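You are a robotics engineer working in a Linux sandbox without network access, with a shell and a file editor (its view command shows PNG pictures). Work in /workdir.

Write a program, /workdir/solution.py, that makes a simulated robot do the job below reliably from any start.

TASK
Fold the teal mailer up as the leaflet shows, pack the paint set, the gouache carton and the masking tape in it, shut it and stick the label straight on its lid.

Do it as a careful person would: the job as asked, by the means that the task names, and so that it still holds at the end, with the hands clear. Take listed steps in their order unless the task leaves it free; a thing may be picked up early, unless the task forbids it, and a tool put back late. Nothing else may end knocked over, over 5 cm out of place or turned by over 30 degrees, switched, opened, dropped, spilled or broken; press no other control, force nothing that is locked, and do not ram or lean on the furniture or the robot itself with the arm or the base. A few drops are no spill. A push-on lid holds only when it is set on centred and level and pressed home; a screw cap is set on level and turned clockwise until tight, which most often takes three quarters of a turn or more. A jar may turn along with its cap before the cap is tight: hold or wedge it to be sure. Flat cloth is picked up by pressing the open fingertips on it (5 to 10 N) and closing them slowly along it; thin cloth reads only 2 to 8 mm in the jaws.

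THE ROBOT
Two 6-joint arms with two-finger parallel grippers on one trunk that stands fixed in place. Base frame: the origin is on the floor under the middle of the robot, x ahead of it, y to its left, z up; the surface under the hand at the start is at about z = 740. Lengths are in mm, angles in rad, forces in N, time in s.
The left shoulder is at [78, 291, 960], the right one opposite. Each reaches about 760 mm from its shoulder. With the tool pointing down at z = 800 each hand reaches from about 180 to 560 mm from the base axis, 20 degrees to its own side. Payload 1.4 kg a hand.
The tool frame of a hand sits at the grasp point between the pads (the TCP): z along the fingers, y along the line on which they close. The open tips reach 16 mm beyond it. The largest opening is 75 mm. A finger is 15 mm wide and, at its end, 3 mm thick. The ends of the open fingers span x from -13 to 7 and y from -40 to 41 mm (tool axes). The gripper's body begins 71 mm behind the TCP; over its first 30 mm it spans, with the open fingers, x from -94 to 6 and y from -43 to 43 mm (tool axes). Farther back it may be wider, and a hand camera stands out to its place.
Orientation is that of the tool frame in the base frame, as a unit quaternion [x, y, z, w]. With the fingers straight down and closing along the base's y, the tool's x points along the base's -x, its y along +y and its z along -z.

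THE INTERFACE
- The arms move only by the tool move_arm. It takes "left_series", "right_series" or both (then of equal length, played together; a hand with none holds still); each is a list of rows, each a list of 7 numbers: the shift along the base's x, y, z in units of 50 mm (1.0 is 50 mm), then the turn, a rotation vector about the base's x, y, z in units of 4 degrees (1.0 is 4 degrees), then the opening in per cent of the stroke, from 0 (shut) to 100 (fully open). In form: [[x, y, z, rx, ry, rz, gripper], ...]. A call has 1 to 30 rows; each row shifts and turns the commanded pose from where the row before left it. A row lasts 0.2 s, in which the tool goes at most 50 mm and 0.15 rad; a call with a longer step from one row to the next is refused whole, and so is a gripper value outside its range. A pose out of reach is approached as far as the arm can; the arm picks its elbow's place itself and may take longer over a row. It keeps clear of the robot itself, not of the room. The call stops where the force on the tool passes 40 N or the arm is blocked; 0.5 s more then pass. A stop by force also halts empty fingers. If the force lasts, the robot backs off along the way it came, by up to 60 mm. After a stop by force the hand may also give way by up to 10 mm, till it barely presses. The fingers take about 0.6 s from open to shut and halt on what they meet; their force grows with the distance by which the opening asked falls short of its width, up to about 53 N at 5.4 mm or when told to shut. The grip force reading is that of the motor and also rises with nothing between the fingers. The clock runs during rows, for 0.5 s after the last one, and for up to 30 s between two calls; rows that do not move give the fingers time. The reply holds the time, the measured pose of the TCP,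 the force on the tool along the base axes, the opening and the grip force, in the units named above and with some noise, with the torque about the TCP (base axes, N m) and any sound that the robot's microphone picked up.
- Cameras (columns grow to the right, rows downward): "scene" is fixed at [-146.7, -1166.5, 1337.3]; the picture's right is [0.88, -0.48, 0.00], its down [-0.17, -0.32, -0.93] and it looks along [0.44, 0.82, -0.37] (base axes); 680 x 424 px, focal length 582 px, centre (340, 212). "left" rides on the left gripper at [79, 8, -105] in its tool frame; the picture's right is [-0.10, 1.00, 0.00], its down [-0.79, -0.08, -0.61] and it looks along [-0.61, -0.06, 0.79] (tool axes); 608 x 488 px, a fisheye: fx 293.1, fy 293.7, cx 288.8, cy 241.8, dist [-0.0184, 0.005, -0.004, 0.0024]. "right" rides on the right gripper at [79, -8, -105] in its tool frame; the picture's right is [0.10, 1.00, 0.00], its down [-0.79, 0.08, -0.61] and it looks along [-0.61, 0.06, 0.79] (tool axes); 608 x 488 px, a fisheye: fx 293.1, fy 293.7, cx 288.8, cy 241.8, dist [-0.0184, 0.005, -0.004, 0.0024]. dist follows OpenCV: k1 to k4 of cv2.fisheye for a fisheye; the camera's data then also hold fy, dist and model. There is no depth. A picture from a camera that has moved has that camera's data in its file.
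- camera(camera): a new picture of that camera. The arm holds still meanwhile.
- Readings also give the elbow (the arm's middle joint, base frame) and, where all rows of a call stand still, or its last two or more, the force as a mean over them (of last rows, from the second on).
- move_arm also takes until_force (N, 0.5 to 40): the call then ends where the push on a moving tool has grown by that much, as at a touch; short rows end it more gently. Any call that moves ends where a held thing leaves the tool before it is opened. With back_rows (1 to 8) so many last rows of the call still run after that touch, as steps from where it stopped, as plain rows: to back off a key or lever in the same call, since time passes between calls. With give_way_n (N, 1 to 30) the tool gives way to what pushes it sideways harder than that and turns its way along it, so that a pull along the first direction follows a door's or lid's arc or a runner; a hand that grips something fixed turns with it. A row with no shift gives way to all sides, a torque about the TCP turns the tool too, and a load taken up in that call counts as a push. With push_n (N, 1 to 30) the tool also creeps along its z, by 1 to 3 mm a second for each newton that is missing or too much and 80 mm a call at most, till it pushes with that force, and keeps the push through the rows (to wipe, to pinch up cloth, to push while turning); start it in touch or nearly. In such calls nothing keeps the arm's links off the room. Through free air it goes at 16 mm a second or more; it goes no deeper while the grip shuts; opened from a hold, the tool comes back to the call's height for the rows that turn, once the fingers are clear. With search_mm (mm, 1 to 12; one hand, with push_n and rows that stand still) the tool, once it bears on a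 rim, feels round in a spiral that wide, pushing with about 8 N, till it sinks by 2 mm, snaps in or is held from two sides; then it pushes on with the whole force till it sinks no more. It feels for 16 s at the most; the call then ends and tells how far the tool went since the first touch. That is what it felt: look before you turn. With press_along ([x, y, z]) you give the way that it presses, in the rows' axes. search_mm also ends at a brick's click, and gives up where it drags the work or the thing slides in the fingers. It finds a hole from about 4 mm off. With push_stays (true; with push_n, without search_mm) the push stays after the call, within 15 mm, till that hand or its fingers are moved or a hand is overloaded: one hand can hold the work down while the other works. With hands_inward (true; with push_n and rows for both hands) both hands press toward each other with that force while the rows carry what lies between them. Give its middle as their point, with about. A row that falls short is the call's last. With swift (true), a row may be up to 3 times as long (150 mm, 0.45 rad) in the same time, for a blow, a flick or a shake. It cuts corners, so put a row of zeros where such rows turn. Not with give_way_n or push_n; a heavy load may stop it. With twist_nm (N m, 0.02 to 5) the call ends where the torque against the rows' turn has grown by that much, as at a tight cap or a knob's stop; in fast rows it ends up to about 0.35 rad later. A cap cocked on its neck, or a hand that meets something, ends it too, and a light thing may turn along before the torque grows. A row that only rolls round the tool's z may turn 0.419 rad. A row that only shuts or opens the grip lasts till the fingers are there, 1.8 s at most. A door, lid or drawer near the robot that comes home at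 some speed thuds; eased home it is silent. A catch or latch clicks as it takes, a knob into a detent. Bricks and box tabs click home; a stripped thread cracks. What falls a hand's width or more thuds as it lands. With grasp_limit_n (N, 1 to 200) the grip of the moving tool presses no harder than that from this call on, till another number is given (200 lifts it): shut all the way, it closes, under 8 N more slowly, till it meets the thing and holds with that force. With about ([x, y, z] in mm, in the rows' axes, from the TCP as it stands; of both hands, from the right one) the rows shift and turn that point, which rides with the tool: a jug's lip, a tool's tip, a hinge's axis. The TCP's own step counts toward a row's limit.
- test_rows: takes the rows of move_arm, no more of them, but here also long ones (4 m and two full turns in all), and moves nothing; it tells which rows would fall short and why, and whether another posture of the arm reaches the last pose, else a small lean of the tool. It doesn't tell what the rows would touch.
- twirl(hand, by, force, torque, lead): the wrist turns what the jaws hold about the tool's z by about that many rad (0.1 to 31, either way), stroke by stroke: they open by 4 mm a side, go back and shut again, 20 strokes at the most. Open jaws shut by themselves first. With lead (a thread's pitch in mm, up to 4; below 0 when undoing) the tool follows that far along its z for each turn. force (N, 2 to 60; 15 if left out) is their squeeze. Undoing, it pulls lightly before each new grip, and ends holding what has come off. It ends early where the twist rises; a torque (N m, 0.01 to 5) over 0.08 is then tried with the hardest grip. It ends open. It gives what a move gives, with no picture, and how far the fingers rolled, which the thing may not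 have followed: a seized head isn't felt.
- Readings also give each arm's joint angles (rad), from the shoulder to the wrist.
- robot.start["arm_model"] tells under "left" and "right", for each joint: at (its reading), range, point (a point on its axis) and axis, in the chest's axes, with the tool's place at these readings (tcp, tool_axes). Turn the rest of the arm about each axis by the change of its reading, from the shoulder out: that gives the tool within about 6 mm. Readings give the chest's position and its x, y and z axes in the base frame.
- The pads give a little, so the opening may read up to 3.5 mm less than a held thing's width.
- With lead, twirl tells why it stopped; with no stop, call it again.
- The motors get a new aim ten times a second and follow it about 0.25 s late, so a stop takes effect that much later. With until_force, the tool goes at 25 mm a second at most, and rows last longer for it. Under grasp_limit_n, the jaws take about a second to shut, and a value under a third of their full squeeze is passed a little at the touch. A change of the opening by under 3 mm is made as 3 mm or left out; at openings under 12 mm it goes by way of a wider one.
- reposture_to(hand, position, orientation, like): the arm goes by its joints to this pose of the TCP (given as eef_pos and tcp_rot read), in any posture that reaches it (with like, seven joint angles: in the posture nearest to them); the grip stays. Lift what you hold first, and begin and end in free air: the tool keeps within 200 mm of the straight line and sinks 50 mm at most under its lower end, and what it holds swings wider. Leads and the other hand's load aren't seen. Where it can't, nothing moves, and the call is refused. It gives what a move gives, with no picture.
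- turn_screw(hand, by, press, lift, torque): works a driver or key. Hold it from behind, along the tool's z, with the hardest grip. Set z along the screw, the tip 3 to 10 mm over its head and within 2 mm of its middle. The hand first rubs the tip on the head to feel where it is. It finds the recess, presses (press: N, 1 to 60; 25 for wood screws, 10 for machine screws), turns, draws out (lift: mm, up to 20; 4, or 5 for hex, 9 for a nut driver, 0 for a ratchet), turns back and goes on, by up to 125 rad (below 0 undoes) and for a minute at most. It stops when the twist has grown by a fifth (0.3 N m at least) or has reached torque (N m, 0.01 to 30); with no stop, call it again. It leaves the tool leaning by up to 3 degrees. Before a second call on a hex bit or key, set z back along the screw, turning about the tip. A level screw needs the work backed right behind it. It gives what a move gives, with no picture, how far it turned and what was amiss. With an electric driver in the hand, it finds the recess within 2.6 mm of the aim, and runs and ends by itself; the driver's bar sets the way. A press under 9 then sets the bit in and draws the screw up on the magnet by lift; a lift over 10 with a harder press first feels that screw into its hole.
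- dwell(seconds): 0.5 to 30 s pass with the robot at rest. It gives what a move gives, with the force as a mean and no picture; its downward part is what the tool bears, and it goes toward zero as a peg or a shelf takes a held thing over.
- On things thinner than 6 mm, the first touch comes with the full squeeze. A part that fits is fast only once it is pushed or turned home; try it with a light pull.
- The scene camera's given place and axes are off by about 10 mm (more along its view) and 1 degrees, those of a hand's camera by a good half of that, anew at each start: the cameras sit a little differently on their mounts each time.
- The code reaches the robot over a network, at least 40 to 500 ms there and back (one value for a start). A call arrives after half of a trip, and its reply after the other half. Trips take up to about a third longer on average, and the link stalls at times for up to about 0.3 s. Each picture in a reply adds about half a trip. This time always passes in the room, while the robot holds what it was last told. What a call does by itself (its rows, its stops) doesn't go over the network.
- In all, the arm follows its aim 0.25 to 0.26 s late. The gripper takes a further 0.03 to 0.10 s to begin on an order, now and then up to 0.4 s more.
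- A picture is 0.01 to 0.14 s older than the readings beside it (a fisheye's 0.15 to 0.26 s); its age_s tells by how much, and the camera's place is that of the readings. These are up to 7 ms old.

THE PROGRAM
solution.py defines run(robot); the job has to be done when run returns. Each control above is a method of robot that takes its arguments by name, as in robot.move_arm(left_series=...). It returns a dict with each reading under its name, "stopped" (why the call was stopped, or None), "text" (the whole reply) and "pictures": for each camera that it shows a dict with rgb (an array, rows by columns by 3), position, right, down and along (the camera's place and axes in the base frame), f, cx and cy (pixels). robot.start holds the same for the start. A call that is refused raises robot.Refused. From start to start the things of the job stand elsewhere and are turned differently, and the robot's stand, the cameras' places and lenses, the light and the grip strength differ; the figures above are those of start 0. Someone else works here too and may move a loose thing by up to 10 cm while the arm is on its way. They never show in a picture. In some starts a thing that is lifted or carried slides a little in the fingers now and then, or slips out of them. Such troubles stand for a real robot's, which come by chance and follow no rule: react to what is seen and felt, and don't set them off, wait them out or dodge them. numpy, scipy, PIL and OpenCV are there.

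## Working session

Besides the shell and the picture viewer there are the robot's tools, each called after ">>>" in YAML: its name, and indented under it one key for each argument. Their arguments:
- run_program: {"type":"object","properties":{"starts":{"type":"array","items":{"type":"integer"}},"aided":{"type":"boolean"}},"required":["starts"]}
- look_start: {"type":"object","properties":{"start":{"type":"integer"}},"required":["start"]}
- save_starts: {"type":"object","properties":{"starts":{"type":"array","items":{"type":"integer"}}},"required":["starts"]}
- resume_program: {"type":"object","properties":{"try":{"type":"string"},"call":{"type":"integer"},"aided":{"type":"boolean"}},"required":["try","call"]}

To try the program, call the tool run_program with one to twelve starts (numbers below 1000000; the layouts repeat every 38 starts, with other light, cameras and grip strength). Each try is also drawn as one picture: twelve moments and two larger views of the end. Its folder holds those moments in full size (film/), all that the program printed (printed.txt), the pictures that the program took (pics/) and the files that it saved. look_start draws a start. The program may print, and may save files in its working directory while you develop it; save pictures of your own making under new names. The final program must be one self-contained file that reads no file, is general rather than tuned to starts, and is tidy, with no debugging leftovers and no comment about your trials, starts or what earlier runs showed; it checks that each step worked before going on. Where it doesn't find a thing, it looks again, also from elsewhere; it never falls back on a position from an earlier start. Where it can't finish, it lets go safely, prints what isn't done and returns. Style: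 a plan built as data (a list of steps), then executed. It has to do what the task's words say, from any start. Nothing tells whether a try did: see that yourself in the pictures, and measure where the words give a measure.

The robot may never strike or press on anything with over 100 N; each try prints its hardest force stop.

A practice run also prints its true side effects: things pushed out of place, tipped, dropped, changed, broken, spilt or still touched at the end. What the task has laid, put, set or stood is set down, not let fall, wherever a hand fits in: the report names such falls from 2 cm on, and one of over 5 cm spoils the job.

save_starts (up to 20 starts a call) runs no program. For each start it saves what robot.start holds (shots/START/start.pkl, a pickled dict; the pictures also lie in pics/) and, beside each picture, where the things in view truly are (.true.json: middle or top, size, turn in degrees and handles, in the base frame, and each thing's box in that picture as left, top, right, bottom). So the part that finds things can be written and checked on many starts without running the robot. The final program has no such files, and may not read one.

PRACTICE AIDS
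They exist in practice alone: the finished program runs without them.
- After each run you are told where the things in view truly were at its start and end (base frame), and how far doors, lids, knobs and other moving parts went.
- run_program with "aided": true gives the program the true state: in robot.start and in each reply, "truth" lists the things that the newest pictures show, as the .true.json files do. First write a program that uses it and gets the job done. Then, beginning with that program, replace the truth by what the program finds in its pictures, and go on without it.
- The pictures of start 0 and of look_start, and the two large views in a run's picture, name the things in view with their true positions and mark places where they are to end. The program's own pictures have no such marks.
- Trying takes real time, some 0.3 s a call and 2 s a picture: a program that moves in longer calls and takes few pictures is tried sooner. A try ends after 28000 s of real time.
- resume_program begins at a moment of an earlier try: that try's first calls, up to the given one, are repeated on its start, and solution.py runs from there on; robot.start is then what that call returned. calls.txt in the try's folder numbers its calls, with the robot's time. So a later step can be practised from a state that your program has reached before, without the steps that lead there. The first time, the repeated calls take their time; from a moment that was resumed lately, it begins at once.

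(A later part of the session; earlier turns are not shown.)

```bash
cd /workdir/v3 && for s in 86 23 14; do echo "== $s"; sed -n '/STEP23 /,/STEP24/p' ../runs/151_start$s/trace.txt | sed 's/ w0//g' | cut -c1-130 | head -48 | tail -41; done
```

```text
== 86
468 L 10,-71,41 e-0,1,-1 | 
469 L 9,-62,41 e-1,0,-1 | 
470 R 22,16,125 e2,6,5 f-0,-1,-1 !li,fl | li=32 fr=90 @=(402,9,741,-82,0)
471 R 20,20,119 e0,12,12 | li=31 ba=91
472 R 20,16,114 e-0,9,7 f-1,-0,-2 | li=36 Wr=86
473 R 19,10,109 e-1,3,2 f-1,-1,-3 | li=43 Wr=87
474 R 19,8,106 e-1,1,-1 f-1,-1,-3 | li=47 Wr=88
475 R 19,4,100 e-1,3,1 f-1,-1,-3 | li=54
476 R 19,2,100 e-1,1,1 f-1,-1,-3 | @=(402,8,741,-82,0)
477 R 19,1,99 e-1,1,0 f-1,-1,-3 | 
478 L 10,-80,99 e0,-0,-1 | @=(400,8,741,-82,0)
479 L 10,-60,88 e-0,-3,-4 R 21,5,103 e1,6,6 !li | fl=102 li=44 Wr=87 @=(393,6,741,-85,0)
480 L 10,-57,91 e0,-1,-1 f-1,-0,1 R 18,6,102 e-2,7,5 f-1,-0,-1 !li | fl=103 li=43
481 L 10,-57,91 e0,-1,-2 f-1,-1,2 R 18,7,102 e-2,8,5 f-1,-1,-2 !li | 
482 L 10,-58,91 e0,-1,-1 f-1,-1,2 R 18,6,102 e-2,7,5 f-1,-1,-2 !li | 
483 L 9,-55,81 e-1,-5,-2 f-2,-1,3 R 18,5,100 e-2,7,6 f-1,-1,-3 | fl=110 li=46 Wr=88
484 L 10,-54,81 e-0,-4,-3 f-1,0,2 R 18,4,100 e-2,7,5 f-1,-2,-4 !li | fl=111 li=47
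485 L 9,-52,80 e-1,-2,-3 f-1,1,2 R 18,3,100 e-2,5,5 f-1,-2,-4 !li | fl=116 li=46 @=(391,6,741,-85,0)
486 L 8,-51,80 e-2,-2,-3 f-1,1,3 R 18,2,100 e-2,4,5 f-1,-2,-5 !li | fl=118 @=(389,6,741,-86,0)
487 L 8,-51,73 e-2,-2,-1 f-2,0,3 R 17,2,96 e-3,8,7 f-1,-3,-6 !li | fl=121 li=49
488 L 7,-50,72 e-3,-1,-3 f-1,1,3 R 17,1,95 e-3,7,6 f-1,-3,-7 !li | fl=124 li=50 @=(387,6,741,-87,0) GAP19/6
489 L 7,-49,72 e-3,0,-2 f-1,1,3 R 16,0,95 e-4,6,6 f-1,-3,-7 !li | fl=125 GAP19/2
490 L 8,-50,72 e-2,-0,-2 f-1,1,4 R 17,1,95 e-3,7,6 f-1,-3,-7 !li | fl=124 GAP19/1
491 L 7,-53,66 e-3,-1,-2 f-1,0,4 R 16,0,93 e-4,9,10 f-0,-3,-7 | fl=123 li=54 GAP19/0
492 L 7,-53,66 e-3,-1,-2 f-1,1,4 R 17,1,93 e-3,9,10 f-1,-3,-7 |  GAP19/-1
493 L 7,-52,66 e-3,-1,-2 f-0,1,4 R 17,-0,92 e-3,8,9 f-1,-3,-7 |  GAP19/-3
494 L 7,-52,66 e-3,-1,-2 f-0,1,4 R 16,-0,92 e-4,8,9 f-1,-3,-8 | fl=124 GAP19/-4
495 L 7,-53,64 e-3,1,-1 f0,1,4 R 15,4,89 e-5,15,12 f-1,-2,-8 | li=55 GAP18/-5
496 L 8,-54,65 e-2,-0,-1 f1,1,3 R 15,4,89 e-5,15,12 f-1,-3,-8 | li=56 GAP18/-5
497 L 7,-53,64 e-3,1,-1 f1,2,3 R 15,4,89 e-5,15,12 f-1,-3,-8 |  GAP18/-6
498 L 9,-52,66 e-1,2,1 f1,2,3 R 15,4,89 e-5,15,12 f-1,-3,-7 | fl=126 @=(386,6,741,-87,0) GAP18/-7
499 L 8,-61,57 e-1,-8,-8 | fl=120 li=61 @=(384,6,741,-87,0) GAP17/2
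500 L 8,-61,57 e-1,-8,-8 | 
501 L -20,-80,103 e-2,-0,-2 | fl=98 li=81 Wr=89 @=(368,-3,741,-92,0)
502 L -338,-79,205 e-1,2,-0 | fl=97 li=82
503 R 24,-23,72 e1,2,2 | fl=100 li=77 Wr=88
504 R 24,-23,72 e1,2,2 | li=76
505 R 58,-25,115 e2,-2,1 | fl=89 li=49 @=(367,-4,741,-93,0)
506 R 319,-184,207 e4,-2,2 | 
507 R 182,-55,203 e3,-1,1 | 
   # SEE -2,-1,1 t1.3
== 23
442 L 12,-71,41 e2,1,-1 | 
443 L 11,-63,39 e1,-1,-3 | @=(408,-4,741,-81,0)
444 R 17,18,127 e-3,7,7 f-0,-1,-1 !li | fr=90 li=31 @=(407,-4,741,-82,0)
445 R 15,22,119 e-5,15,12 | ba=91
446 R 15,18,117 e-5,10,10 f-0,-1,-2 | li=36
447 R 14,11,111 e-6,4,4 f-0,-1,-3 | li=42
448 R 17,9,108 e-3,2,1 f1,-1,-3 | li=47 Wr=88
449 R 22,-1,97 e2,-2,-2 f1,-2,-3 | li=60
450 R 22,-1,97 e2,-1,-2 f1,-2,-3 | 
451 L 12,-79,99 e2,1,-1 | @=(406,-5,741,-82,0)
452 L 11,-58,93 e1,-1,0 R 16,3,103 e-4,4,6 | li=54 Wl=88 fl=98
453 L 11,-57,92 e1,-0,-0 f-0,0,-0 R 16,3,101 e-4,4,4 f0,-0,-1 | fl=100
454 L 12,-57,93 e2,-0,1 f-0,0,0 R 16,3,100 e-4,4,4 f0,-0,-1 | 
455 L 11,-57,92 e1,-0,-0 f-1,0,0 R 19,4,100 e-1,5,3 f1,-1,-1 | li=55
456 L 12,-54,80 e2,-4,-4 f-1,-0,1 R 20,-2,96 e-0,1,1 f1,-1,-2 | li=60 fl=110
457 L 11,-53,80 e1,-4,-3 f-2,-0,1 R 20,-2,96 e-0,1,1 f1,-1,-2 | 
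458 L 11,-52,81 e1,-2,-2 f-2,-0,2 R 20,-2,96 e-0,1,1 f1,-1,-2 | fl=112
459 L 10,-51,75 e0,-1,1 f-2,-0,3 R 19,1,93 e-1,6,4 f1,-1,-2 | li=63 fl=116
460 L 10,-50,75 e0,-1,1 f-2,0,2 R 19,-1,93 e-1,5,3 f1,-1,-3 | fl=117
461 L 10,-50,73 e0,-0,-1 f-2,1,1 R 19,-2,91 e-1,4,2 f1,-2,-3 | li=65 fl=118
462 L 10,-50,73 e0,-0,-1 f-2,0,2 R 19,-2,91 e-1,4,2 f1,-2,-3 | @=(406,-5,741,-83,0)
463 L 6,-51,66 e-4,0,-3 f-3,0,3 R 18,-4,87 e-2,4,4 f1,-2,-3 | li=70
464 L 5,-53,65 e-5,-1,-4 f-2,-0,3 R 19,-6,85 e-1,3,2 f1,-2,-4 | li=71 @=(406,-5,741,-84,0)
465 L 6,-53,65 e-4,-1,-3 f-2,0,3 R 19,-6,85 e-1,2,2 f1,-2,-4 | li=72 fl=117
466 L 6,-53,65 e-4,-1,-3 f-2,0,3 R 19,-7,85 e-1,2,2 f1,-3,-4 | 
467 L 5,-55,61 e-5,-1,-4 f-1,0,3 R 18,-7,83 e-2,3,6 f1,-3,-4 | li=75 fl=116 @=(406,-6,741,-84,0)
468 L 7,-57,62 e-3,-3,-3 f-1,0,3 R 19,-8,80 e-1,3,3 f0,-2,-6 | li=78 fl=115
469 L 7,-57,62 e-3,-3,-3 f-1,1,3 R 19,-8,79 e-1,2,3 f0,-3,-6 | 
470 L 6,-57,61 e-4,-3,-4 f-0,1,3 R 18,-9,78 e-2,1,2 f0,-3,-7 | 
471 L 8,-80,71 e-2,-1,-2 | fr=89 li=85 Wr=89 fl=95 @=(395,-12,741,-87,0)
472 L -15,-102,106 e-0,2,-2 | fl=94
473 R 25,-23,65 e5,0,7 f-0,-0,-3 | li=91 fl=89
474 R 24,-23,65 e4,1,7 f-0,-0,-7 | 
475 R 23,-22,66 e3,1,8 f-0,-0,-12 | 
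476 R 19,-1,115 e-1,1,3 | 
477 R 56,-2,160 e-1,-0,2 | Wl=89
478 L -190,-25,200 e1,2,-1 | 
479 R 178,-52,203 e-1,-1,2 |  323,-54,20,z75,t0
   # SEE -1,2,-0 li=83/91
   # ACT 23 shut_lid
481 R 63,21,171 e-1,0,2 |  323,-54,20,z75,t0
== 14
464 L 8,-72,41 e-2,0,-1 | 
465 L 9,-64,40 e-1,-2,-2 | @=(400,4,741,-82,0)
466 R 19,17,126 e-1,6,6 f-0,-1,-1 !li,fl | li=31 fr=90 @=(399,4,741,-82,0)
467 R 18,21,119 e-2,14,12 | ba=91
468 R 18,16,113 e-2,9,6 f-0,-1,-2 | li=37
469 R 17,13,111 e-3,6,4 f-0,-1,-2 | li=41 @=(399,3,741,-83,0)
470 R 18,10,107 e-2,3,0 f-0,-2,-2 | li=45
471 R 19,1,100 e-1,1,1 f0,-2,-2 | Wr=88 li=55 @=(399,2,741,-83,0)
472 R 19,1,100 e-1,1,1 f0,-2,-2 | 
473 L 8,-81,98 e-2,-1,-2 | @=(398,2,741,-83,0)
474 L 8,-59,90 e-2,-2,-2 R 19,5,102 e-1,6,5 | fl=103 li=51 @=(397,2,741,-83,0)
475 L 9,-58,91 e-1,-2,-1 f0,1,-0 R 18,5,101 e-2,6,4 f-0,-0,-1 | 
476 L 9,-57,90 e-1,-0,-2 f1,1,-1 R 18,5,101 e-2,6,4 f-0,-1,-1 | fl=104
477 L 12,-56,93 e2,1,1 f0,0,0 R 19,5,100 e-1,6,3 f-0,-1,-1 | li=52
478 L 12,-54,82 e2,-4,-1 f-0,0,1 R 19,1,96 e-1,3,1 f0,-1,-2 | fl=112 li=57
479 L 12,-53,83 e2,-4,-1 f-0,1,0 R 20,0,95 e-0,2,1 f0,-2,-2 | fl=113
480 L 12,-51,82 e2,-1,-1 f-0,1,0 R 19,0,97 e-1,3,2 f0,-2,-1 | fl=117 @=(397,2,741,-84,0)
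481 L 12,-51,83 e2,-1,-0 f-1,1,1 R 19,0,97 e-1,3,2 f0,-2,-2 | 
482 L 9,-51,73 e-1,-1,-2 f-1,1,1 R 18,-3,92 e-2,2,3 f0,-2,-2 | fl=119 li=63 @=(397,3,741,-84,0)
483 L 8,-52,73 e-2,-2,-2 f-1,1,1 R 18,-4,91 e-2,2,2 f0,-2,-2 | fl=120 li=64
484 L 8,-50,73 e-2,-1,-1 f-1,2,1 R 18,-4,91 e-2,2,2 f0,-2,-2 | 
485 L 8,-50,72 e-2,-1,-2 f-1,2,1 R 19,-4,90 e-1,1,1 f1,-3,-2 | fl=121
486 L 8,-51,67 e-2,0,-2 f-1,2,1 R 19,-6,86 e-1,2,3 f1,-3,-3 | fl=122 li=68
487 L 8,-51,67 e-2,0,-2 f-1,1,2 R 19,-7,86 e-1,2,3 f1,-3,-3 | fl=121
488 L 7,-52,66 e-3,-0,-2 f-1,1,2 R 18,-7,86 e-2,1,3 f0,-3,-4 | li=70 @=(397,2,741,-84,0)
489 L 7,-53,65 e-3,-1,-3 f-1,1,2 R 19,-8,85 e-1,1,2 f1,-3,-4 | li=71
490 L 7,-54,64 e-3,-0,-1 f-1,1,3 R 18,-9,82 e-2,2,5 f1,-3,-4 | fl=120 li=74 @=(397,2,741,-85,0)
491 L 7,-55,61 e-3,-1,-4 f-0,1,2 R 19,-10,79 e-1,1,2 f0,-2,-5 | fl=119 li=77 @=(397,1,741,-85,0)
492 L 7,-56,61 e-3,-2,-4 f-0,1,3 R 18,-11,78 e-2,-0,1 f0,-2,-6 | fl=118
493 L 7,-57,62 e-3,-3,-3 f-0,1,3 R 18,-11,78 e-2,-0,1 f0,-2,-6 | li=78 GAP18/9
494 L 8,-80,70 e-2,-1,-3 | Wr=89 fl=96 li=84 @=(389,-5,741,-86,0)
495 L -16,-104,106 e-1,-0,-2 | fl=94 li=85 fr=89
496 R 24,-23,62 e4,1,4 f-0,-0,-3 | fl=89 li=91 @=(388,-5,741,-86,0)
497 R 24,-22,63 e4,2,5 f-0,-0,-7 | 
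498 R 23,-20,65 e3,3,7 f-0,-0,-12 | 
499 R 20,-1,112 e-0,1,1 | 
500 R 58,-1,160 e1,1,1 | Wl=89
501 L -191,-29,199 e-1,-1,-2 | 
502 R 180,-50,203 e0,-1,1 |  426,128,6,z75,t0
   # SEE -2,1,-1
   # STEP24 stick the label on Wr=89 BEl=90 Ol=90 Tl=82 ba=91 Il=97 fl=89 li=91 Wl=89 BEr=90 FEl=90 Or=90 Tr=80 Ir=99 fr=89 FEr=90
```

```bash
cd /workdir/v3 && for d in ../runs/149_* ../runs/150_* ../runs/151_*; do echo -n "${d##*/}: "; sed -n '/STEP23 /,/STEP24/p' $d/trace.txt | grep -o "ACT 23\|@=([^)]*)" | sed 's/,741//; s/,0)/)/; s/@=//' | awk 'BEGIN{ORS=" "} {a[NR]=$0} END{n=0; for(i=1;i<=NR;i++){ if(a[i]=="ACT 23"){print a[i-1], "|"} } print a[NR]}'; echo; done
```

```text
149_start1:  
149_start10:  
149_start22:  
149_start25:  
149_start26:  
149_start3:  
149_start33:  
149_start4:  
149_start5:  
149_start6:  
149_start7:  
149_start8:  
150_start15:  
150_start16:  
150_start2:  
150_start21:  
150_start27:  
150_start34:  
150_start35:  
150_start41:  
150_start46:  
150_start48:  
150_start64:  
150_start9:  
151_start12: (407,3,-82) | (333,11,-104) | (323,9,-107) | (323,9,-107) 
151_start14: (399,4,-82) | (388,-5,-86) 
151_start17: (401,2,-81) | (392,-5,-85) 
151_start18: (404,0,-82) | (394,-7,-86) 
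151_start19: (405,5,-78) | (392,-4,-83) 
151_start20:  
151_start23: (407,-4,-82) | (395,-12,-87) | (395,-12,-87) 
151_start24: (406,-4,-78) | (396,-10,-82) 
151_start28: (404,-1,-81) | (399,-6,-83) 
151_start29: (395,0,-82) | (389,-4,-85) 
151_start47: (414,12,-83) | (410,10,-84) 
151_start86: (402,9,-81) | (367,-4,-93) | (370,-4,-93) | (372,-4,-93) 
```

```bash
cd /workdir/v3 && grep -n "^def \|^class \|^[A-Z_]* =" e2.py | tr '\n' ';' | cut -c1-2500; echo; sed -n '/^def prise/,/^def turn_to_face/p' e2.py
```

```text
5:GRIP_HEIGHT = 7.0;6:PACKING_GRIPS = [(tilt, 0) for tilt in (12, 20, 28)];7:MOVING_GRIPS = [(tilt, roll) for tilt in (-32, -24, 0, 12, 28, 40) for roll in (0, -10, 10)];10:def grip_pose(frame, grip, up=0):;16:def best_grip(job, thing, frame, grips):;30:def pick(job, thing, grips):;57:def put(job, thing, frame, grip, over, gap):;71:def in_the_way(job):;81:def free_place(job, thing, grip):;102:def set_aside(job):;116:LID = ['back', 'lid', 'flap'];119:def is_at(job, station):;128:def carry_blank(job):;163:def arc(crease, out, angle, r):;170:def pad(R, out, opening):;175:def prise(hand, crease, out, width, R, push, top):;189:def front_stands(job):;195:def raise_front(job):;217:def back_stands(job):;222:def raise_back(job):;254:def hold_front(job, hand, over=110):;260:def leave_front(job, hand):;268:def turn_to_face(job):;277:def ears_in(job, side):;283:def fold_ear(job, hand, side, wall):;305:def fold_ears(job, side):;318:def side_wall(side):;322:def wall_rolled(job, side):;327:def hold_back_ear(job, hand, watcher):;369:def hold_side(hand, p=(90, -5, 28), R=lean(0, 25), force=12):;375:def scoop_up(hand, holder):;392:def fork(x, z, opening, tilt, inward, down):;398:def draw_down(hand):;412:def roll_wall(job, side):;439:def latch_wall(job, side):;445:def move_tray(job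):;453:def on_flap(angles, lid, flap):;459:def hold_flap(job, hand, x):;468:def wing_in(job, side):;473:def fold_wing(job, side):;498:def fold_flap(job):;

def prise(hand, crease, out, width, R, push, top):
    """Presses a pad against a flat panel's cut edge and takes it up by friction, so that a gap stays under it."""
    edge, _, n = arc(crease, out, 0, width)
    hand.work_with(pad(R, out, 45))
    hand.go(edge + n * 10 + Z * 10, R, 60, grip=45)
    hand.move((edge + n * 9, R, -4 * Z), (edge, R, -3 * n - 4 * Z), (edge, R, -push * n - 3 * Z), step=4, rest=1)
    hand.work_with(hand.point + R.T @ (edge - hand.tip()))
    stayed = hand.stroke([(*arc(crease, out, top * k / 5, width), R) for k in range(1, 6)], 110 / width, push / 2, push)
    p = hand.tip()
    hand.move((p, R), (p + n * 25 + Z * 2, R), (p + n * 50 - Z * 15 * (width > 100), R))
    if not stayed:
        raise Trouble('the pad slid off the edge')


def front_stands(job):
    """Looks whether the front wall is upright; half raised, it is seen edge on and passes for one that is folded over."""
    job.sight(job.rig.right, 'front', *FRONT_EARS)
    return 74 < job.mailer.angles['front'] < 104


def raise_front(job):
    """The left hand holds the base down; the right one gets under the front wall and folds it far over."""
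    (hand, holder), angles, crease = job.hands(1), job.mailer.angles, (-26, -56.5)

    def axes(angle):
        return aim(90, np.interp(angle, [90, 150], [28, 45]), 180)

    holder.press((-26, 18, BOARD), aim(270, 50, 180), (0, -5, -25))
    if angles['front'] < 8:
        prise(hand, crease, 270, 54.5, aim(90, 9, 180), 12, 27)
    R = axes(0)
    hand.work_with(pad(R, 270, 29))
    hand.go(np.array([-26, -121, 12]), R, 30, back=0, grip=29)
    hand.move(([-26, -121, 2], R, -3 * Z), ([-26, -107, 2], R, 5 * Y - 2 * Z), step=4, rest=1)
    hand.stroke([(*arc(crease, 270, angle, r), axes(angle)) for angle, r in (
        (15, 49), (30, 47), (45, 44), (65, 42), (85, 42), (105, 42), (122, 42), (136, 42), (146, 43), (155, 44), (163, 45))], 3, 18)
    hand.move(*[(arc(crease, 270, angle, 44)[0], axes(angle)) for angle in (150, 120, 95, 75)], ([-26, -100, 80], R), step=12)
    holder.withdraw(60)
    job.park(holder.arm)
    angles.update(dict.fromkeys(FRONT_EARS, -40), front=87)


def back_stands(job):
    job.sight(job.rig.right, *LID, 'front')
    return job.mailer.angles['back'] > 70


def raise_back(job):
    """The right hand holds the base down; the left one lifts flap, lid and back wall, and folds the wall far over."""
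    (holder, hand), angles, crease = job.hands(1), job.mailer.angles, (0, 56.5)

    def axes(angle):
        return aim(270, np.interp(angle, [55, 120], [72, 45]), 180)

    holder.press((0, -21, BOARD), turn(X, 11) @ aim(0, 12, 180), (0, 2, -20))
    if angles['back'] < 24:
        R = aim(270, 35, 180)
        if spot('flap', angles, 46, 0)[0][2] < 12:
            prise(hand, (0, 95), 90, 172.5, aim(270, 14, 180), 8.5, 34)
        hand.work_with(pad(R, 90, 40))
        hand.go(np.array([0, 280, 10]), R, 60, grip=40)
        hand.move(([0, 280, 5], R), ([0, 250, 5], R), step=5, rest=1)
        if hand.tip()[1] > 264:
            raise Trouble('the finger does not get under the flap')
        hand.move(*[(p, R, n) for p, n, _ in (arc(crease, 90, angle, r) for angle, r in (
            (5, 192), (15, 190), (30, 188), (45, 186), (60, 186), (75, 186), (88, 186)))], step=25, rest=5)
        hand.move(*[(arc(crease, 90, angle, r)[0], R) for angle, r in ((65, 190), (45, 195), (42, 250))], step=25)
    hand.work_with(TIP)
    hand.go(np.array([0, 290, 70]), axes(50), back=0, grip=0)
    hand.move(([0, 140, 28], axes(50)), (arc(crease, 90, 45, 46)[0], axes(50)), step=15)
    hand.stroke([(*arc(crease, 90, angle, 47), axes(angle)) for angle in (60, 75, 90, 105, 115, 125, 133, 140)], 3, 14)
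    hand.wait(6)
    hand.move(*[(arc(crease, 90, angle, 44)[0], axes(angle)) for angle in (140, 120, 90, 65)],
              ([0, 150, 50], axes(55)), ([0, 260, 70], axes(55)), step=12)
    holder.withdraw(110)
    job.park(hand.arm)
    angles.update(back=77, lid=-14, flap=0)


def hold_front(job, hand, over=110):
    """Pinches the front wall with the hand that comes from -x."""
    hand.pinch((-35, -58, 32), turn(X, 3) @ aim(0, 25, 180), 36, (0.8, 4.5), over)
    job.mailer.angles['front'] = 87


def leave_front(job, hand):
    p, R = hand.goal()
    hand.move((p, R), step=8)
    hand.move((p, R), grip=36, rest=3)
    hand.move((p + [-25, 0, 60], R), (p + [-110, 0, 70], R))
    job.stand_by(hand.arm)


def turn_to_face(job):
```

```bash
cd /workdir/v3 && for s in 20 23 14; do echo "== $s"; sed -n '/STEP4 /,/STEP5/p' ../runs/151_start$s/trace.txt | sed 's/ w0//g' | cut -c1-150 | tail -22; done; ls ../runs/151_start20 ../runs/150_start9
```

```text
== 20
136 R -27,-107,24 e-1,-1,-1 f0,13,-0 w46 | fr=26
137 R -29,-159,24 e-2,-2,-0 w45 | fr=7
138 R -27,-121,11 e-1,-0,-1 w29 | 
139 R -26,-103,5 e0,4,3 f0,5,-2 w29 | fr=8
140 R -26,-105,15 e-0,-1,2 f0,1,3 w29 | fr=16
141 R -27,-102,20 e-1,-4,-4 f0,2,2 w29 | fr=22
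142 R -26,-100,26 e-0,-11,-5 f0,3,2 w30 | fr=28
143 R -27,-85,40 e-1,-10,1 f0,5,1 w30 | fr=51
144 R -26,-60,44 e0,1,0 f0,6,-2 w29 | fr=81
145 R -26,-44,43 e0,3,1 f0,5,-4 w29 | fr=103
146 R -31,-50,26 e-5,-15,-12 f0,3,-5 w29 | fr=100
147 R -31,-44,25 e-5,-17,-7 f0,4,-4 w30 | fr=115
148 R -30,-40,24 e-4,-18,-3 f0,7,-6 w31 | fr=122
149 R -30,-36,22 e-4,-19,1 f0,10,-9 w32 | FEr=-2 fr=135 FEl=-2 Ol=0
150 R -30,-34,20 e-4,-21,4 f0,10,-13 w29 | FEr=-12 fr=142 FEl=-12
151 R -30,-33,19 e-4,-19,3 f0,12,-15 w29 | FEr=-26 fr=146 FEl=-26
152 R -26,-100,79 e-0,-0,-1 w29 | fr=81 FEl=-11
153 L -26,65,43 e-0,1,2 | FEr=-11 @=(396,-26,742,2,0)
154 L -112,364,206 e-0,1,1 | 
155 R -32,-198,197 e-0,0,0 | 
   # SEE 0,1,-1
   # STEP5 raise the back wall FEr=-11 fr=81 FEl=-11 @=(396,-26,742,2,0)
== 23
113 R -26,-105,25 e-0,1,0 f0,13,-1 w46 | fr=28
114 R -26,-154,25 e0,1,0 w45 | fr=9
115 R -25,-120,14 e1,1,2 w29 | 
116 R -24,-103,5 e2,4,3 f-0,5,-2 w30 | fr=13
117 R -24,-104,16 e2,-0,3 f0,1,3 w30 | fr=20
118 R -24,-102,20 e2,-4,-4 f0,2,1 w30 | fr=25
119 R -24,-97,29 e2,-8,-3 f0,2,2 w30 | fr=36
120 R -24,-82,37 e2,-6,-2 f0,4,0 w30 | fr=55
121 R -24,-68,41 e2,-7,-2 f0,5,-1 w30 | fr=72
122 R -25,-49,42 e1,-2,-1 f0,5,-4 w30 | fr=100
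123 R -31,-47,27 e-5,-11,-11 f0,4,-5 w30 | fr=112
124 R -29,-44,26 e-3,-16,-6 f0,4,-5 w30 | fr=120
125 R -30,-38,23 e-4,-16,-4 f0,7,-7 w31 | FEl=-1 FEr=-1 fr=135
126 R -29,-37,22 e-3,-20,0 f0,9,-10 w30 | FEl=-10 FEr=-10 fr=141
127 R -29,-35,21 e-3,-22,5 f0,11,-13 w29 | FEl=-24 FEr=-24 fr=146
128 R -29,-35,20 e-3,-21,4 f0,12,-15 w29 | FEl=-33 FEr=-33 fr=149
129 R -25,-99,83 e1,1,3 w29 | FEl=-16 FEr=-16 fr=83
130 L -24,65,40 e2,1,-2 | @=(394,-13,742,1,0)
131 L -121,341,204 e-1,1,-1 | 
132 R -29,-197,199 e-2,1,2 | 
   # SEE 2,1,-0
   # STEP5 raise the back wall FEl=-16 FEr=-16 fr=83 Wl=1 @=(394,-13,742,1,0)
== 14
133 R -29,-120,12 e-3,1,-0 w28 | 
134 R -27,-105,2 e-1,2,0 f0,5,-2 w29 | fr=12
135 R -28,-104,13 e-2,0,0 f0,1,3 w29 | fr=22
136 R -27,-100,21 e-1,-3,-2 f0,2,2 w29 | fr=30
137 R -27,-95,30 e-1,-6,-1 f0,2,2 w29 | fr=42
138 R -27,-77,39 e-1,-1,0 f0,4,1 w29 | fr=63
139 R -27,-67,41 e-1,-5,-2 f0,4,-1 w29 | fr=77
140 R -27,-47,41 e-1,0,-2 f0,4,-3 w29 | fr=106
141 R -28,-38,35 e-2,-3,-3 f0,3,-3 w29 | fr=121
142 R -28,-31,29 e-2,-3,-2 f0,3,-4 w29 | FEl=-2 fr=135 FEr=-2
143 R -27,-30,29 e-1,-8,2 f0,3,-4 w28 | FEl=-6 fr=138 FEr=-6
144 R -26,-27,27 e-0,-10,6 f0,4,-7 w28 | FEl=-19 fr=144 FEr=-19
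145 R -26,-26,25 e0,-12,9 f0,7,-9 w28 | FEl=-34 fr=149 FEr=-34
146 R -26,-23,19 e-0,-9,3 f0,9,-12 w28 | FEl=-75 fr=160 FEr=-75
147 R -26,-22,19 e0,-8,2 f0,11,-14 w28 | FEl=-78 fr=161 FEr=-78
148 R -25,-22,19 e1,-8,3 f0,12,-15 w28 | 
149 R -25,-98,81 e1,2,1 w28 | FEl=-42 fr=94 FEr=-42
150 L -25,61,41 e1,-3,-0 | @=(392,-16,742,1,0)
151 L -117,350,205 e1,-1,0 | 
152 R -29,-197,195 e-0,1,-1 | 
   # SEE 1,2,-0 FEr=-38/-42
   # STEP5 raise the back wall BEl=1 BEr=1 FEl=-42 fr=94 FEr=-42 @=(392,-16,742,1,0)
../runs/150_start9:
calls.txt
ck_0.0.pkl
ck_0.1.pkl
ck_1.0.pkl
ck_1.1.pkl
ck_2.0.pkl
ck_2.1.pkl
ck_2.2.pkl
ck_3.0.pkl
ck_3.1.pkl
ck_3.2.pkl
ck_4.0.pkl
ck_4.1.pkl
ck_5.0.pkl
ck_5.1.pkl
ck_6.0.pkl
ck_6.1.pkl
ck_6.2.pkl
ck_6.3.pkl
cks.txt
film.png
pics.pkl
printed.txt
solution.py
trace.txt

../runs/151_start20:
calls.txt
ck_0.0.pkl
ck_0.1.pkl
ck_1.0.pkl
ck_1.1.pkl
ck_2.0.pkl
ck_2.1.pkl
ck_2.2.pkl
ck_2.3.pkl
ck_3.0.pkl
ck_3.1.pkl
ck_3.2.pkl
ck_4.0.pkl
ck_4.1.pkl
ck_5.0.pkl
ck_5.1.pkl
ck_6.0.pkl
ck_6.1.pkl
ck_7.0.pkl
ck_7.1.pkl
ck_8.0.pkl
ck_8.1.pkl
ck_9.0.pkl
ck_9.1.pkl
ck_9.2.pkl
ck_9.3.pkl
cks.txt
film
film.png
pics
pics.pkl
printed.txt
solution.py
trace.txt
```

```bash
cd /workdir/v3 && grep -n "^ *14[4-7]\b" ../runs/151_start20/calls.txt | cut -c1-600; grep "^14[4-8] " ../runs/151_start20/trace.txt; cat dbg.py | head -120
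```

```text
144:144 314.0 s move_arm
145:145 315.1 s move_arm
146:146 316.2 s move_arm
147:147 317.3 s move_arm
144 R -26,-60,44 e0,1,0 f0,6,-2 w29 | fr=81
145 R -26,-44,43 e0,3,1 f0,5,-4 w29 | fr=103
146 R -31,-50,26 e-5,-15,-12 f0,3,-5 w29 | fr=100
147 R -31,-44,25 e-5,-17,-7 f0,4,-4 w30 | fr=115
148 R -30,-40,24 e-4,-18,-3 f0,7,-6 w31 | fr=122

# ================================================================ development harness
import sys,types,pickle,glob,traceback,os,time
np.set_printoptions(precision=1,suppress=True,linewidth=200)
NAMES={'front wall':'front','back wall':'back','lid':'lid','tuck flap':'flap'}
for s_,n_ in {1:'right',-1:'left'}.items():
    for k_,v_ in {'front ear':'front ear','back ear':'back ear','lid wing':'wing','outer wall':'outer','wall top':'top','inner wall':'inner'}.items(): NAMES[n_+' '+k_]=(v_,s_)
def short(n): return n[:2] if isinstance(n,str) else ''.join(w[0] for w in n[0].split()).upper()+('r' if n[1]>0 else 'l')
HAND_BALLS=np.array([[-4,0,0,10],[-14,0,-22,22],[-25,0,-48,32],[-62,0,-58,24],[-18,20,-85,26],[-18,-20,-85,26],[-70,20,-85,26],[-70,-20,-85,26],[-44,0,-125,32],[-44,0,-166,36],[75,0,-115,22],[45,0,-125,12],[15,0,-125,12]],float)
GUARD=np.array([[0,-3,-4,7,8],[0,-86,-5,-57,11],[0,-2,28,-58,9],[0,-2,-28,-58,9],[0,-38,-6,-132,19],[0,-89,35,-71,7],[0,-85,-38,-86,8],[0,-43,0,-162,34],[0,91,0,-118,7],[0,48,0,-117,7],
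  [1,34,-3,-13,29],[2,-1,9,-1,49],[2,-9,-42,71,23],[2,-17,-39,12,26],[1,-30,2,-4,31],[3,-3,7,-10,47],[3,-4,8,22,44],[3,-2,-32,65,32],[3,0,-27,107,37],[3,-12,-30,142,38],[3,-24,-32,178,39],[3,0,0,224,46],[3,-11,3,266,56],[3,-41,-45,212,49]],float)
def _axes(z,x):
    z=unit(z); x=unit(x-z*(x@z)); return np.c_[x,np.cross(z,x),z]
def gap(A,B): return (norm(A[:,None,:3]-B[None,:,:3],axis=2)-A[:,None,3]-B[None,:,3]).min()
def guard(a,q):
    T,P,A=a.nominal(q); F=np.array([T,pose(P[4],_axes(A[5],A[4])),pose(P[3],_axes(A[4],A[3])),pose(P[3],_axes(P[2]-P[3],A[3]))])[GUARD[:,0].astype(int)]
    return np.c_[np.einsum('kij,kj->ki',F[:,:3,:3],GUARD[:,1:4])+F[:,:3,3],GUARD[:,4]]
def balls(a,q,real=True):
    T=a.actual(q)[0] if real else a.nominal(q)[0]
    return np.c_[apply(T,HAND_BALLS[:,:3]),HAND_BALLS[:,3]]
def hand_points(w):
    P=[]
    for z,x0,t in zip(*[np.interp(np.linspace(15,-57,19),[-57,-40,-20,0,15],v) for v in ([-57,-40,-20,0,15],[-100,-58,-39,-20,-8],[22,16,9,5,3])]):
        for x in np.linspace(x0,5,max(3,int((5-x0)/8))):
            for s in (1,-1): P+=[(x,s*w/2,z),(x,s*(w/2+t),z)]
    P+=[(x,y,z) for x in np.linspace(-94,6,9) for y in np.linspace(-43,43,7) for z in (-63,-90)]
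    P+=[(-44+30*math.cos(a),30*math.sin(a),z) for a in np.arange(8)*math.pi/4 for z in (-110,-140,-170,-195)]
    P+=[(x,y,z) for x in (62,88) for y in (-22,0,22) for z in (-98,-130)]
    return np.array(P,float)
from scipy.spatial import cKDTree
import functools
@functools.lru_cache(None)
def cloud(w):
    P=list(hand_points(w))+[(x,y,z) for x in np.linspace(-94,6,11) for y in np.linspace(-43,43,10) for z in (-63,-76,-89,-102) if z in (-63,-102) or x in (-94,6) or abs(y)==43]
    P+=[(x,y,-122) for x in range(0,70,10) for y in (-10,10)]+[(x,y,z) for x in (62,75,88) for y in (-22,-11,0,11,22) for z in (-98,-114,-130)]
    P+=[(-44+33*cos(a),33*sin(a),z) for a in range(0,360,24) for z in range(-110,-200,-12)]
    P=np.array(P,float); return P,cKDTree(P)
def apart(A,wa,B,wb):
    return cloud(5*round(wa/5))[1].query(apply(inv(A)@B,cloud(5*round(wb/5))[0]),distance_upper_bound=60)[0].min().clip(0,60)-3
def panel_gap(P,angles,name):
    L=apply(inv(panel_pose(name,angles)),P); a=np.array(PANELS[name][3],float); d=np.roll(a,-1,0)-a; r=L[:,None,:2]-a
    t=np.clip((r*d).sum(2)/(d*d).sum(1),0,1); e=norm(r-t[...,None]*d,axis=2).min(1)
    cross=((r[...,1]<0)!=(r[...,1]<d[:,1]))&(r[...,0]<d[:,0]*r[...,1]/(d[:,1]+1e-9)); e[cross.sum(1)%2==1]=0
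    return np.hypot(e,np.maximum(np.abs(L[:,2]-1.5)-1.5,0))
def clear(T,w,angles,skip=25,below=12):
    H=hand_points(w); P=apply(T,H[H[:,2]<15-skip])
    d={short(n):panel_gap(P,angles,n).min() for n in PANELS}; d['table']=P[:,2].min()
    return {n:round(v) for n,v in sorted(d.items(),key=lambda t:t[1])[:3] if v<below}
class Spy:
    def __init__(s,robot):
        s.robot=robot; s.start=robot.start; s.calls=0; s.A={}; s.F=None; s.things={}; s.shown={}; s.t=0; s.see(robot.start); s.file=open('trace.txt','w'); s.warn={}; s.pics=[]; s.sounds=[]
    def see(s,r):
        s.t=r.get('time',s.t)
        if 'left_joint angles' in r: s.last=r; s.moved=s.calls
        for t in r.get('truth') or []:
            n=t['name'].replace('teal mailer ',''); s.things[n]=t
            if n in NAMES and 'now' in t: s.A[NAMES[n]]=t['now']
            if n=='teal mailer': s.F=t
    def state(s,full=False):
        d={short(n):round(v) for n,v in s.A.items()}
        if s.F: d['@']=(*[round(c) for c in s.F['centre']],round(s.F['yaw']),round(s.F.get('tilt',0)))
        o=' '.join(f'{k}={v}'.replace(' ','') for k,v in d.items() if (v if full else v!=s.shown.get(k,0))); s.shown=d; return o
    def log(s,*a): print(*a,file=s.file,flush=True)
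    def __getattr__(s,name):
        if name=='Refused': return s.robot.Refused
        def call(**kw):
            r=getattr(s.robot,name)(**kw); s.calls+=1; s.see(r); return r
        return call
SPY=None; JOB=None
def note(*a): SPY.log('   #',*a)
def say(*a): print(*a); SPY.log('   ##',*a)
_row=Arm.row; _send=Rig.send; _look=Rig.look
def row(a,T,push,grip):
    r=_row(a,T,push,grip); a.__dict__.setdefault('_rows',[]).append((a.target,a.target+a.bend,grip)); return r
def send(g,rows,options):
    n=max(map(len,rows.values())); Q=[a.__dict__.pop('_rows',None) or [(a.target,a.target+a.bend,a.grip)]*n for a in g.arms]; w=[]
    gs=min(apart(*[v for a,q in zip(g.arms,Q) for v in (a.actual(q[i][0])[0],q[i][2])]) for i in range(n)); gc=min(gap(*(guard(a,q[i][1]) for a,q in zip(g.arms,Q))) for i in range(n))
    if gs<10 or gc<10: w.append(f'GAP{gs:.0f}/{gc:.0f}')
    for a,q in zip(g.arms,Q):
        if a.name+'_series' not in rows: continue
        qc=np.array([x[1] for x in q]); lim=np.minimum(qc-a.limits[0],a.limits[1]-qc).min(0)
        if lim.min()<.02: w.append(f'{a.name[0]}JOINT{lim.argmin()}')
        B=np.concatenate([balls(a,x,False) for x in qc])
        if 'DRY' in globals() and JOB.mailer.frame is not None:
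            Fi=inv(JOB.mailer.frame); A=JOB.mailer.angles; hits={}
            for i,x in enumerate(q):
                T=Fi@a.actual(x[0])[0]
                for k,v in clear(T,x[2],A,0 if TRAVEL else 35,12 if TRAVEL else 3).items(): hits[k]=min(hits.get(k,(99,)),(v,i))
                G=guard(a,x[0])[10:]; P=apply(Fi,G[:,:3]); v=min([(panel_gap(P,A,k)-G[:,3]).min() for k in PANELS]+[(P[:,2]-G[:,3]).min()])
                if v<10: hits['arm']=min(hits.get('arm',(99,)),(round(v),i))
            if hits: w.append(a.name[0]+'HIT '+' '.join(f'{k}:{v}@{i}' for k,(v,i) in hits.items()))
        b=min(off_trunk(a.nominal(x)[0]) for x in qc)
        if b<5: w.append(a.name[0]+f'BODY{b:.0f}')
    try:
        r=_send(g,rows,options)
        if r: w.append(f'HALT{r}')
        if 'of reach' in SPY.last['text']: w.append('SHORT')
        return r
    except Trouble as e: w.append('STOP '+str(e)[:75]+' '.join(l[58:140] for l in SPY.last['text'].split('\n') if 'of reach' in l)); raise
    finally:
        F=JOB.mailer.frame if JOB.mailer.frame is not None else np.eye(4); o=[]
        for a in g.arms:
            if a.name+'_series' not in rows: continue
            T=inv(F)@a.now(); p=apply(T,a.point); e=p-apply(inv(F)@a.goal(),a.point); f=F[:3,:3].T@a.push
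            i=lambda v:','.join(f'{x:.0f}' for x in v)
            o.append(f'{a.name[0].upper()} {i(p)} e{i(e)}'+(f' f{i(f)}' if norm(f) else '')+f' w{a.width:.0f}')
            c=clear(T,a.width,SPY.A or JOB.mailer.angles,below=4)
            if c: o.append('!'+','.join(c))
        if 'label' in SPY.things and JOB.mailer.angles['lid']>80: w.append(result().split('label=')[-1].split(' ')[0])
        snd=[l for l in SPY.last['text'].split('\n') if 'sound' in l.lower() or 'heard' in l.lower()]
        SPY.log(SPY.calls,*o,'|',SPY.state(),*w,*snd)
        if w: SPY.warn[SPY.calls]=w
def look(g,a):
    p=_look(g,a); SPY.pics.append(dict(call=SPY.calls,arm=a.name,data=dict(p.__dict__,rgb=cv2.imencode('.jpg',p.rgb[...,::-1],[cv2.IMWRITE_JPEG_QUALITY,97,cv2.IMWRITE_JPEG_SAMPLING_FACTOR,cv2.IMWRITE_JPEG_SAMPLING_FACTOR_444])[1]),gauge=getattr(JOB,'gauge',None),A=dict(SPY.A),F=SPY.F,frame=JOB.mailer.frame,angles=dict(JOB.mailer.angles),things=dict(SPY.things),tools={b.name:(b.now(),b.width) for b in g.arms})); return p
TRAVEL=False; _travel=Rig.travel
def travel(g,*a,**k):
    global TRAVEL
    TRAVEL=True
    try: _travel(g,*a,**k)
    finally: TRAVEL=False
```

```bash
cd /workdir/v3 && sed -n '/^def turn_to_face/,/^def on_flap/p' e2.py
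```

```text
def turn_to_face(job):
    """Turns the mailer by its front wall till that wall faces the robot."""
    _, hand = job.hands(1)
    job.park(job.rig.right)
    hold_front(job, hand, 260)
    hand.shove(job.stations['facing'])
    leave_front(job, hand)


def ears_in(job, side):
    ears = [('front ear', side), ('back ear', side)]
    job.sight(job.hands(side)[0].arm, *LID, 'front', *ears)
    return all(job.mailer.angles[ear] > 78 for ear in ears)


def fold_ear(job, hand, side, wall):
    angles, name, end = job.mailer.angles, wall + ' ear', 1 if wall == 'back' else -1
    first = min(angles[name, side], 50)

    def at(angle, force=0):
        p, n, _ = spot((name, 1), {**angles, (name, 1): angle}, 36, end * 84)
        if wall == 'back':
            R = lean(np.interp(angle, [30, 160], [45, 25]), np.interp(angle, [60, 140], [30, 42]))
        else:
            R = lean(25, np.interp(angle, [-50, 40, 100, 155], [-2, 18, 18, 0]))
        return p - n * np.interp(angle - first, [0, 60], [14, 6]), R, n * force

    p, R, _ = at(first - 20)
    hand.work_with(TIP)
    hand.go(p + ([40, 0, 0] if wall == 'back' else [0, -12, 0]), R, 110, back=0, grip=0)
    hand.move((p, R), *[at(angle, np.interp(angle, [0, 170], [1, 3])) for angle in np.linspace(first, 172, 8)],
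              step=10, rest=12 if wall == 'back' else 2)
    p, R, _ = at(135)
    hand.move(at(172), at(135), (p + [10, 0, 45], R), step=12)
    angles[name, side] = 90


def fold_ears(job, side):
    """The far hand holds the front wall upright; the near one strokes both ears of its side in."""
    hand, holder = job.hands(side)
    hold_front(job, holder)
    holder.push(-15 * Z)
    job.sight(hand.arm, *LID)
    for wall in 'front', 'back':
        if job.mailer.angles[wall + ' ear', side] <= 78:
            fold_ear(job, hand, side, wall)
    job.stand_by(hand.arm)
    leave_front(job, holder)


def side_wall(side):
    return [(name, side) for name in ('outer', 'top', 'inner')]


def wall_rolled(job, side):
    job.sight(job.hands(side)[0].arm, *LID, ('outer', side))
    return job.mailer.angles['outer', side] > 82


def hold_back_ear(job, hand, watcher):
    """Pins the mailer with the fingertips on its base and a back ear between them.

    A side wall rolls over only while the back wall is just short of upright. So the ear is first pulled down to its stop,
    and then gripped anew at such a height that the fingertips land a little before the ear would.
    """
    angles = job.mailer.angles

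    def pulling(angle, force=0):
        p = spot(('back ear', 1), {'back': angle, ('back ear', 1): 90}, 31, 71.5)[0]
        return p * [0, 1, 1] + 90 * X, lean(0, np.interp(angle, [60, 90], [15, 32])), -force * Z

    def wall():
        job.sight(watcher.arm, *LID)
        return angles['back']

    p, R, _ = pulling(angles['back'])
    hand.work_with(TIP)
    hand.go(p + 4 * X, R, 110, back=50, grip=46)
    hand.move((p, R), grip=0, rest=7, grasp_limit_n=10)
    hand.move(pulling(angles['back'], 1), pulling((angles['back'] + 90) / 2, 5), pulling(90, 14), step=4, rest=1)
    hand.push(-4 * Z)
    wanted, seat, R = np.clip(wall() - 4.5, 85.5, 88.5), np.array([90, 25, 6.0]), lean(0, 19)
    for _ in range(4):
        hand.push(-3 * Z)
        hand.push(-3 * Z, grip=14, rest=3)
        hand.move((seat, R, -4 * Z), step=4, rest=2)
        short, seat[2] = wanted - wall(), hand.tip()[2]
        aimed = height = seat[2] + 0.55 * max(short, 0)
        for _ in range(4):
            hand.move(([*seat[:2], aimed], R), rest=1)
            if hand.tip()[2] > height - 0.8:
                break
            aimed += 0.6 * (height - hand.tip()[2])
        hand.push(ZERO, grip=0, rest=4, grasp_limit_n=200)
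        if not 0.8 < hand.arm.width < 5:
            raise Trouble('the back ear is not in the jaws')
        hand.move((seat, turn(X, short) @ R, -22 * Z), step=4, rest=1)
        if abs(wall() - wanted) < 3:
            break


def hold_side(hand, p=(90, -5, 28), R=lean(0, 25), force=12):
    """Pinches a finished side wall and presses it down."""
    hand.pinch(p, R, 38, (6.5, 13), back=50)
    hand.push(-force * Z)


def scoop_up(hand, holder):
    """The far hand tips the mailer, so that the near one gets under the flat side panel and raises it."""
    def scoop(outer, top, inner, tilt, force):
        edge, n, _ = spot(('inner', 1), dict(zip(side_wall(1), (outer, top, inner))), 53, -5)
        slope = max(outer + top + inner, 99 - tilt)
        along = np.array([cos(slope), 0, sin(slope)])
        return edge - 20 * along - 3 * np.cross(along, Y), lean(tilt, 25), n * force

    (p, R), hold, tipped, steep = holder.goal(), holder.arm.push, about(-93 * X, turn(Y, -5)), lean(29, 25)
    holder.move((apply(tipped, p), tipped[:3, :3] @ R, -5 * Z), step=8, rest=2)
    hand.go(np.array([222, -5, 16]), steep, 110, back=20, grip=0)
    hand.move(([222, -5, 11], steep), ([196, -5, 10], lean(42, 25)), step=5, rest=1)
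    hand.rig.move({**holder.way((p, R, hold + X)), **hand.way(scoop(10, 6, 4, 42, 0.7))}, step=6, rest=2)
    hand.move(*[scoop(*stop) for stop in (
        (22, 11, 6, 44, 1.2), (38, 15, 8, 46, 1.5), (55, 18, 8, 46, 1.5), (72, 20, 8, 44, 2), (88, 22, 9, 42, 2))], step=7, rest=2)


def fork(x, z, opening, tilt, inward, down):
    """A stop with the jaws astride a side wall and the inner fingertip at x and z."""
    middle = np.array([x, -5, z]) + opening / 2 * np.array([cos(tilt), 0, -sin(tilt)])
    return middle, lean(tilt, 28), -inward * X - down * Z, opening


def draw_down(hand):
    """Squeezes a rolled wall just so hard that its tabs stand over their slots, and draws it down till they click."""
    R = lean(0, 23)
    for squeeze in 24, 32, 20:
        hand.move(([90, -5, 17], R), step=4)
        hand.move(([90, -5, 17], R), grip=0, rest=7, grasp_limit_n=squeeze)
        hand.move(([90, -5, 9], R, -24 * Z), rest=4)
        hand.move(([90, -5, 11], R), rest=2)
        if hand.rig.clicks:
            break
        hand.move(([90, -5, 11], R), grip=16, rest=3)
    hand.let_go(34, 70)


def roll_wall(job, side):
    """One finger backs the outer wall while the other rolls the inner wall over; then they draw it down till it clicks."""
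    (hand, holder), angles = job.hands(side), job.mailer.angles
    anchor, _ = job.hands(-side)
    if angles['outer', -side] > 80:
        hold_side(anchor)
        job.sight(hand.arm, *LID)
    else:
        job.sight(anchor.arm, *LID)
        hold_back_ear(job, anchor, hand)
    hand.work_with(TIP)
    scoop_up(hand, holder)
    job.rig.clicks = 0
    for stop in ((70, 80, 45, 36, 2, 1), (58, 68, 53, 32, 2.5, 2), (52, 58, 48, 24, 3, 3), (53, 45, 43, 14, 3, 4),
                 (57, 33, 38, 6, 3, 4), (63, 22, 32, 2, 3, 4), (68, 13, 30, 0, 2, 3)):
        hand.move(fork(*stop), step=5, rest=1)
        if hand.tip()[2] > hand.goal()[0][2] + 25:
            hand.move(fork(70, 85, 45, 36, 0, 0), fork(150, 110, 45, 36, 0, 0), step=10)
            raise Trouble('the inner wall does not roll over')
    draw_down(hand)
    job.stand_by(hand.arm)
    holder.let_go(34, 70)
    job.stand_by(holder.arm)
    angles.update(zip(side_wall(side), (90, 82, 98)), back=89, front=89)
    angles['front ear', side] = angles['back ear', side] = 90


def latch_wall(job, side):
    hand, _ = job.hands(side)
    hand.go(np.array([89, -5, 17]), lean(0, 23), back=65, grip=38)
    draw_down(hand)


def move_tray(job):
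    """Slides the tray by a side wall to where it is to be packed and shut."""
    hand, _ = job.hands(1)
    hold_side(hand, force=1)
    hand.shove(job.stations['closing'])
    hand.let_go(38, 60)


def on_flap(angles, lid, flap):
```

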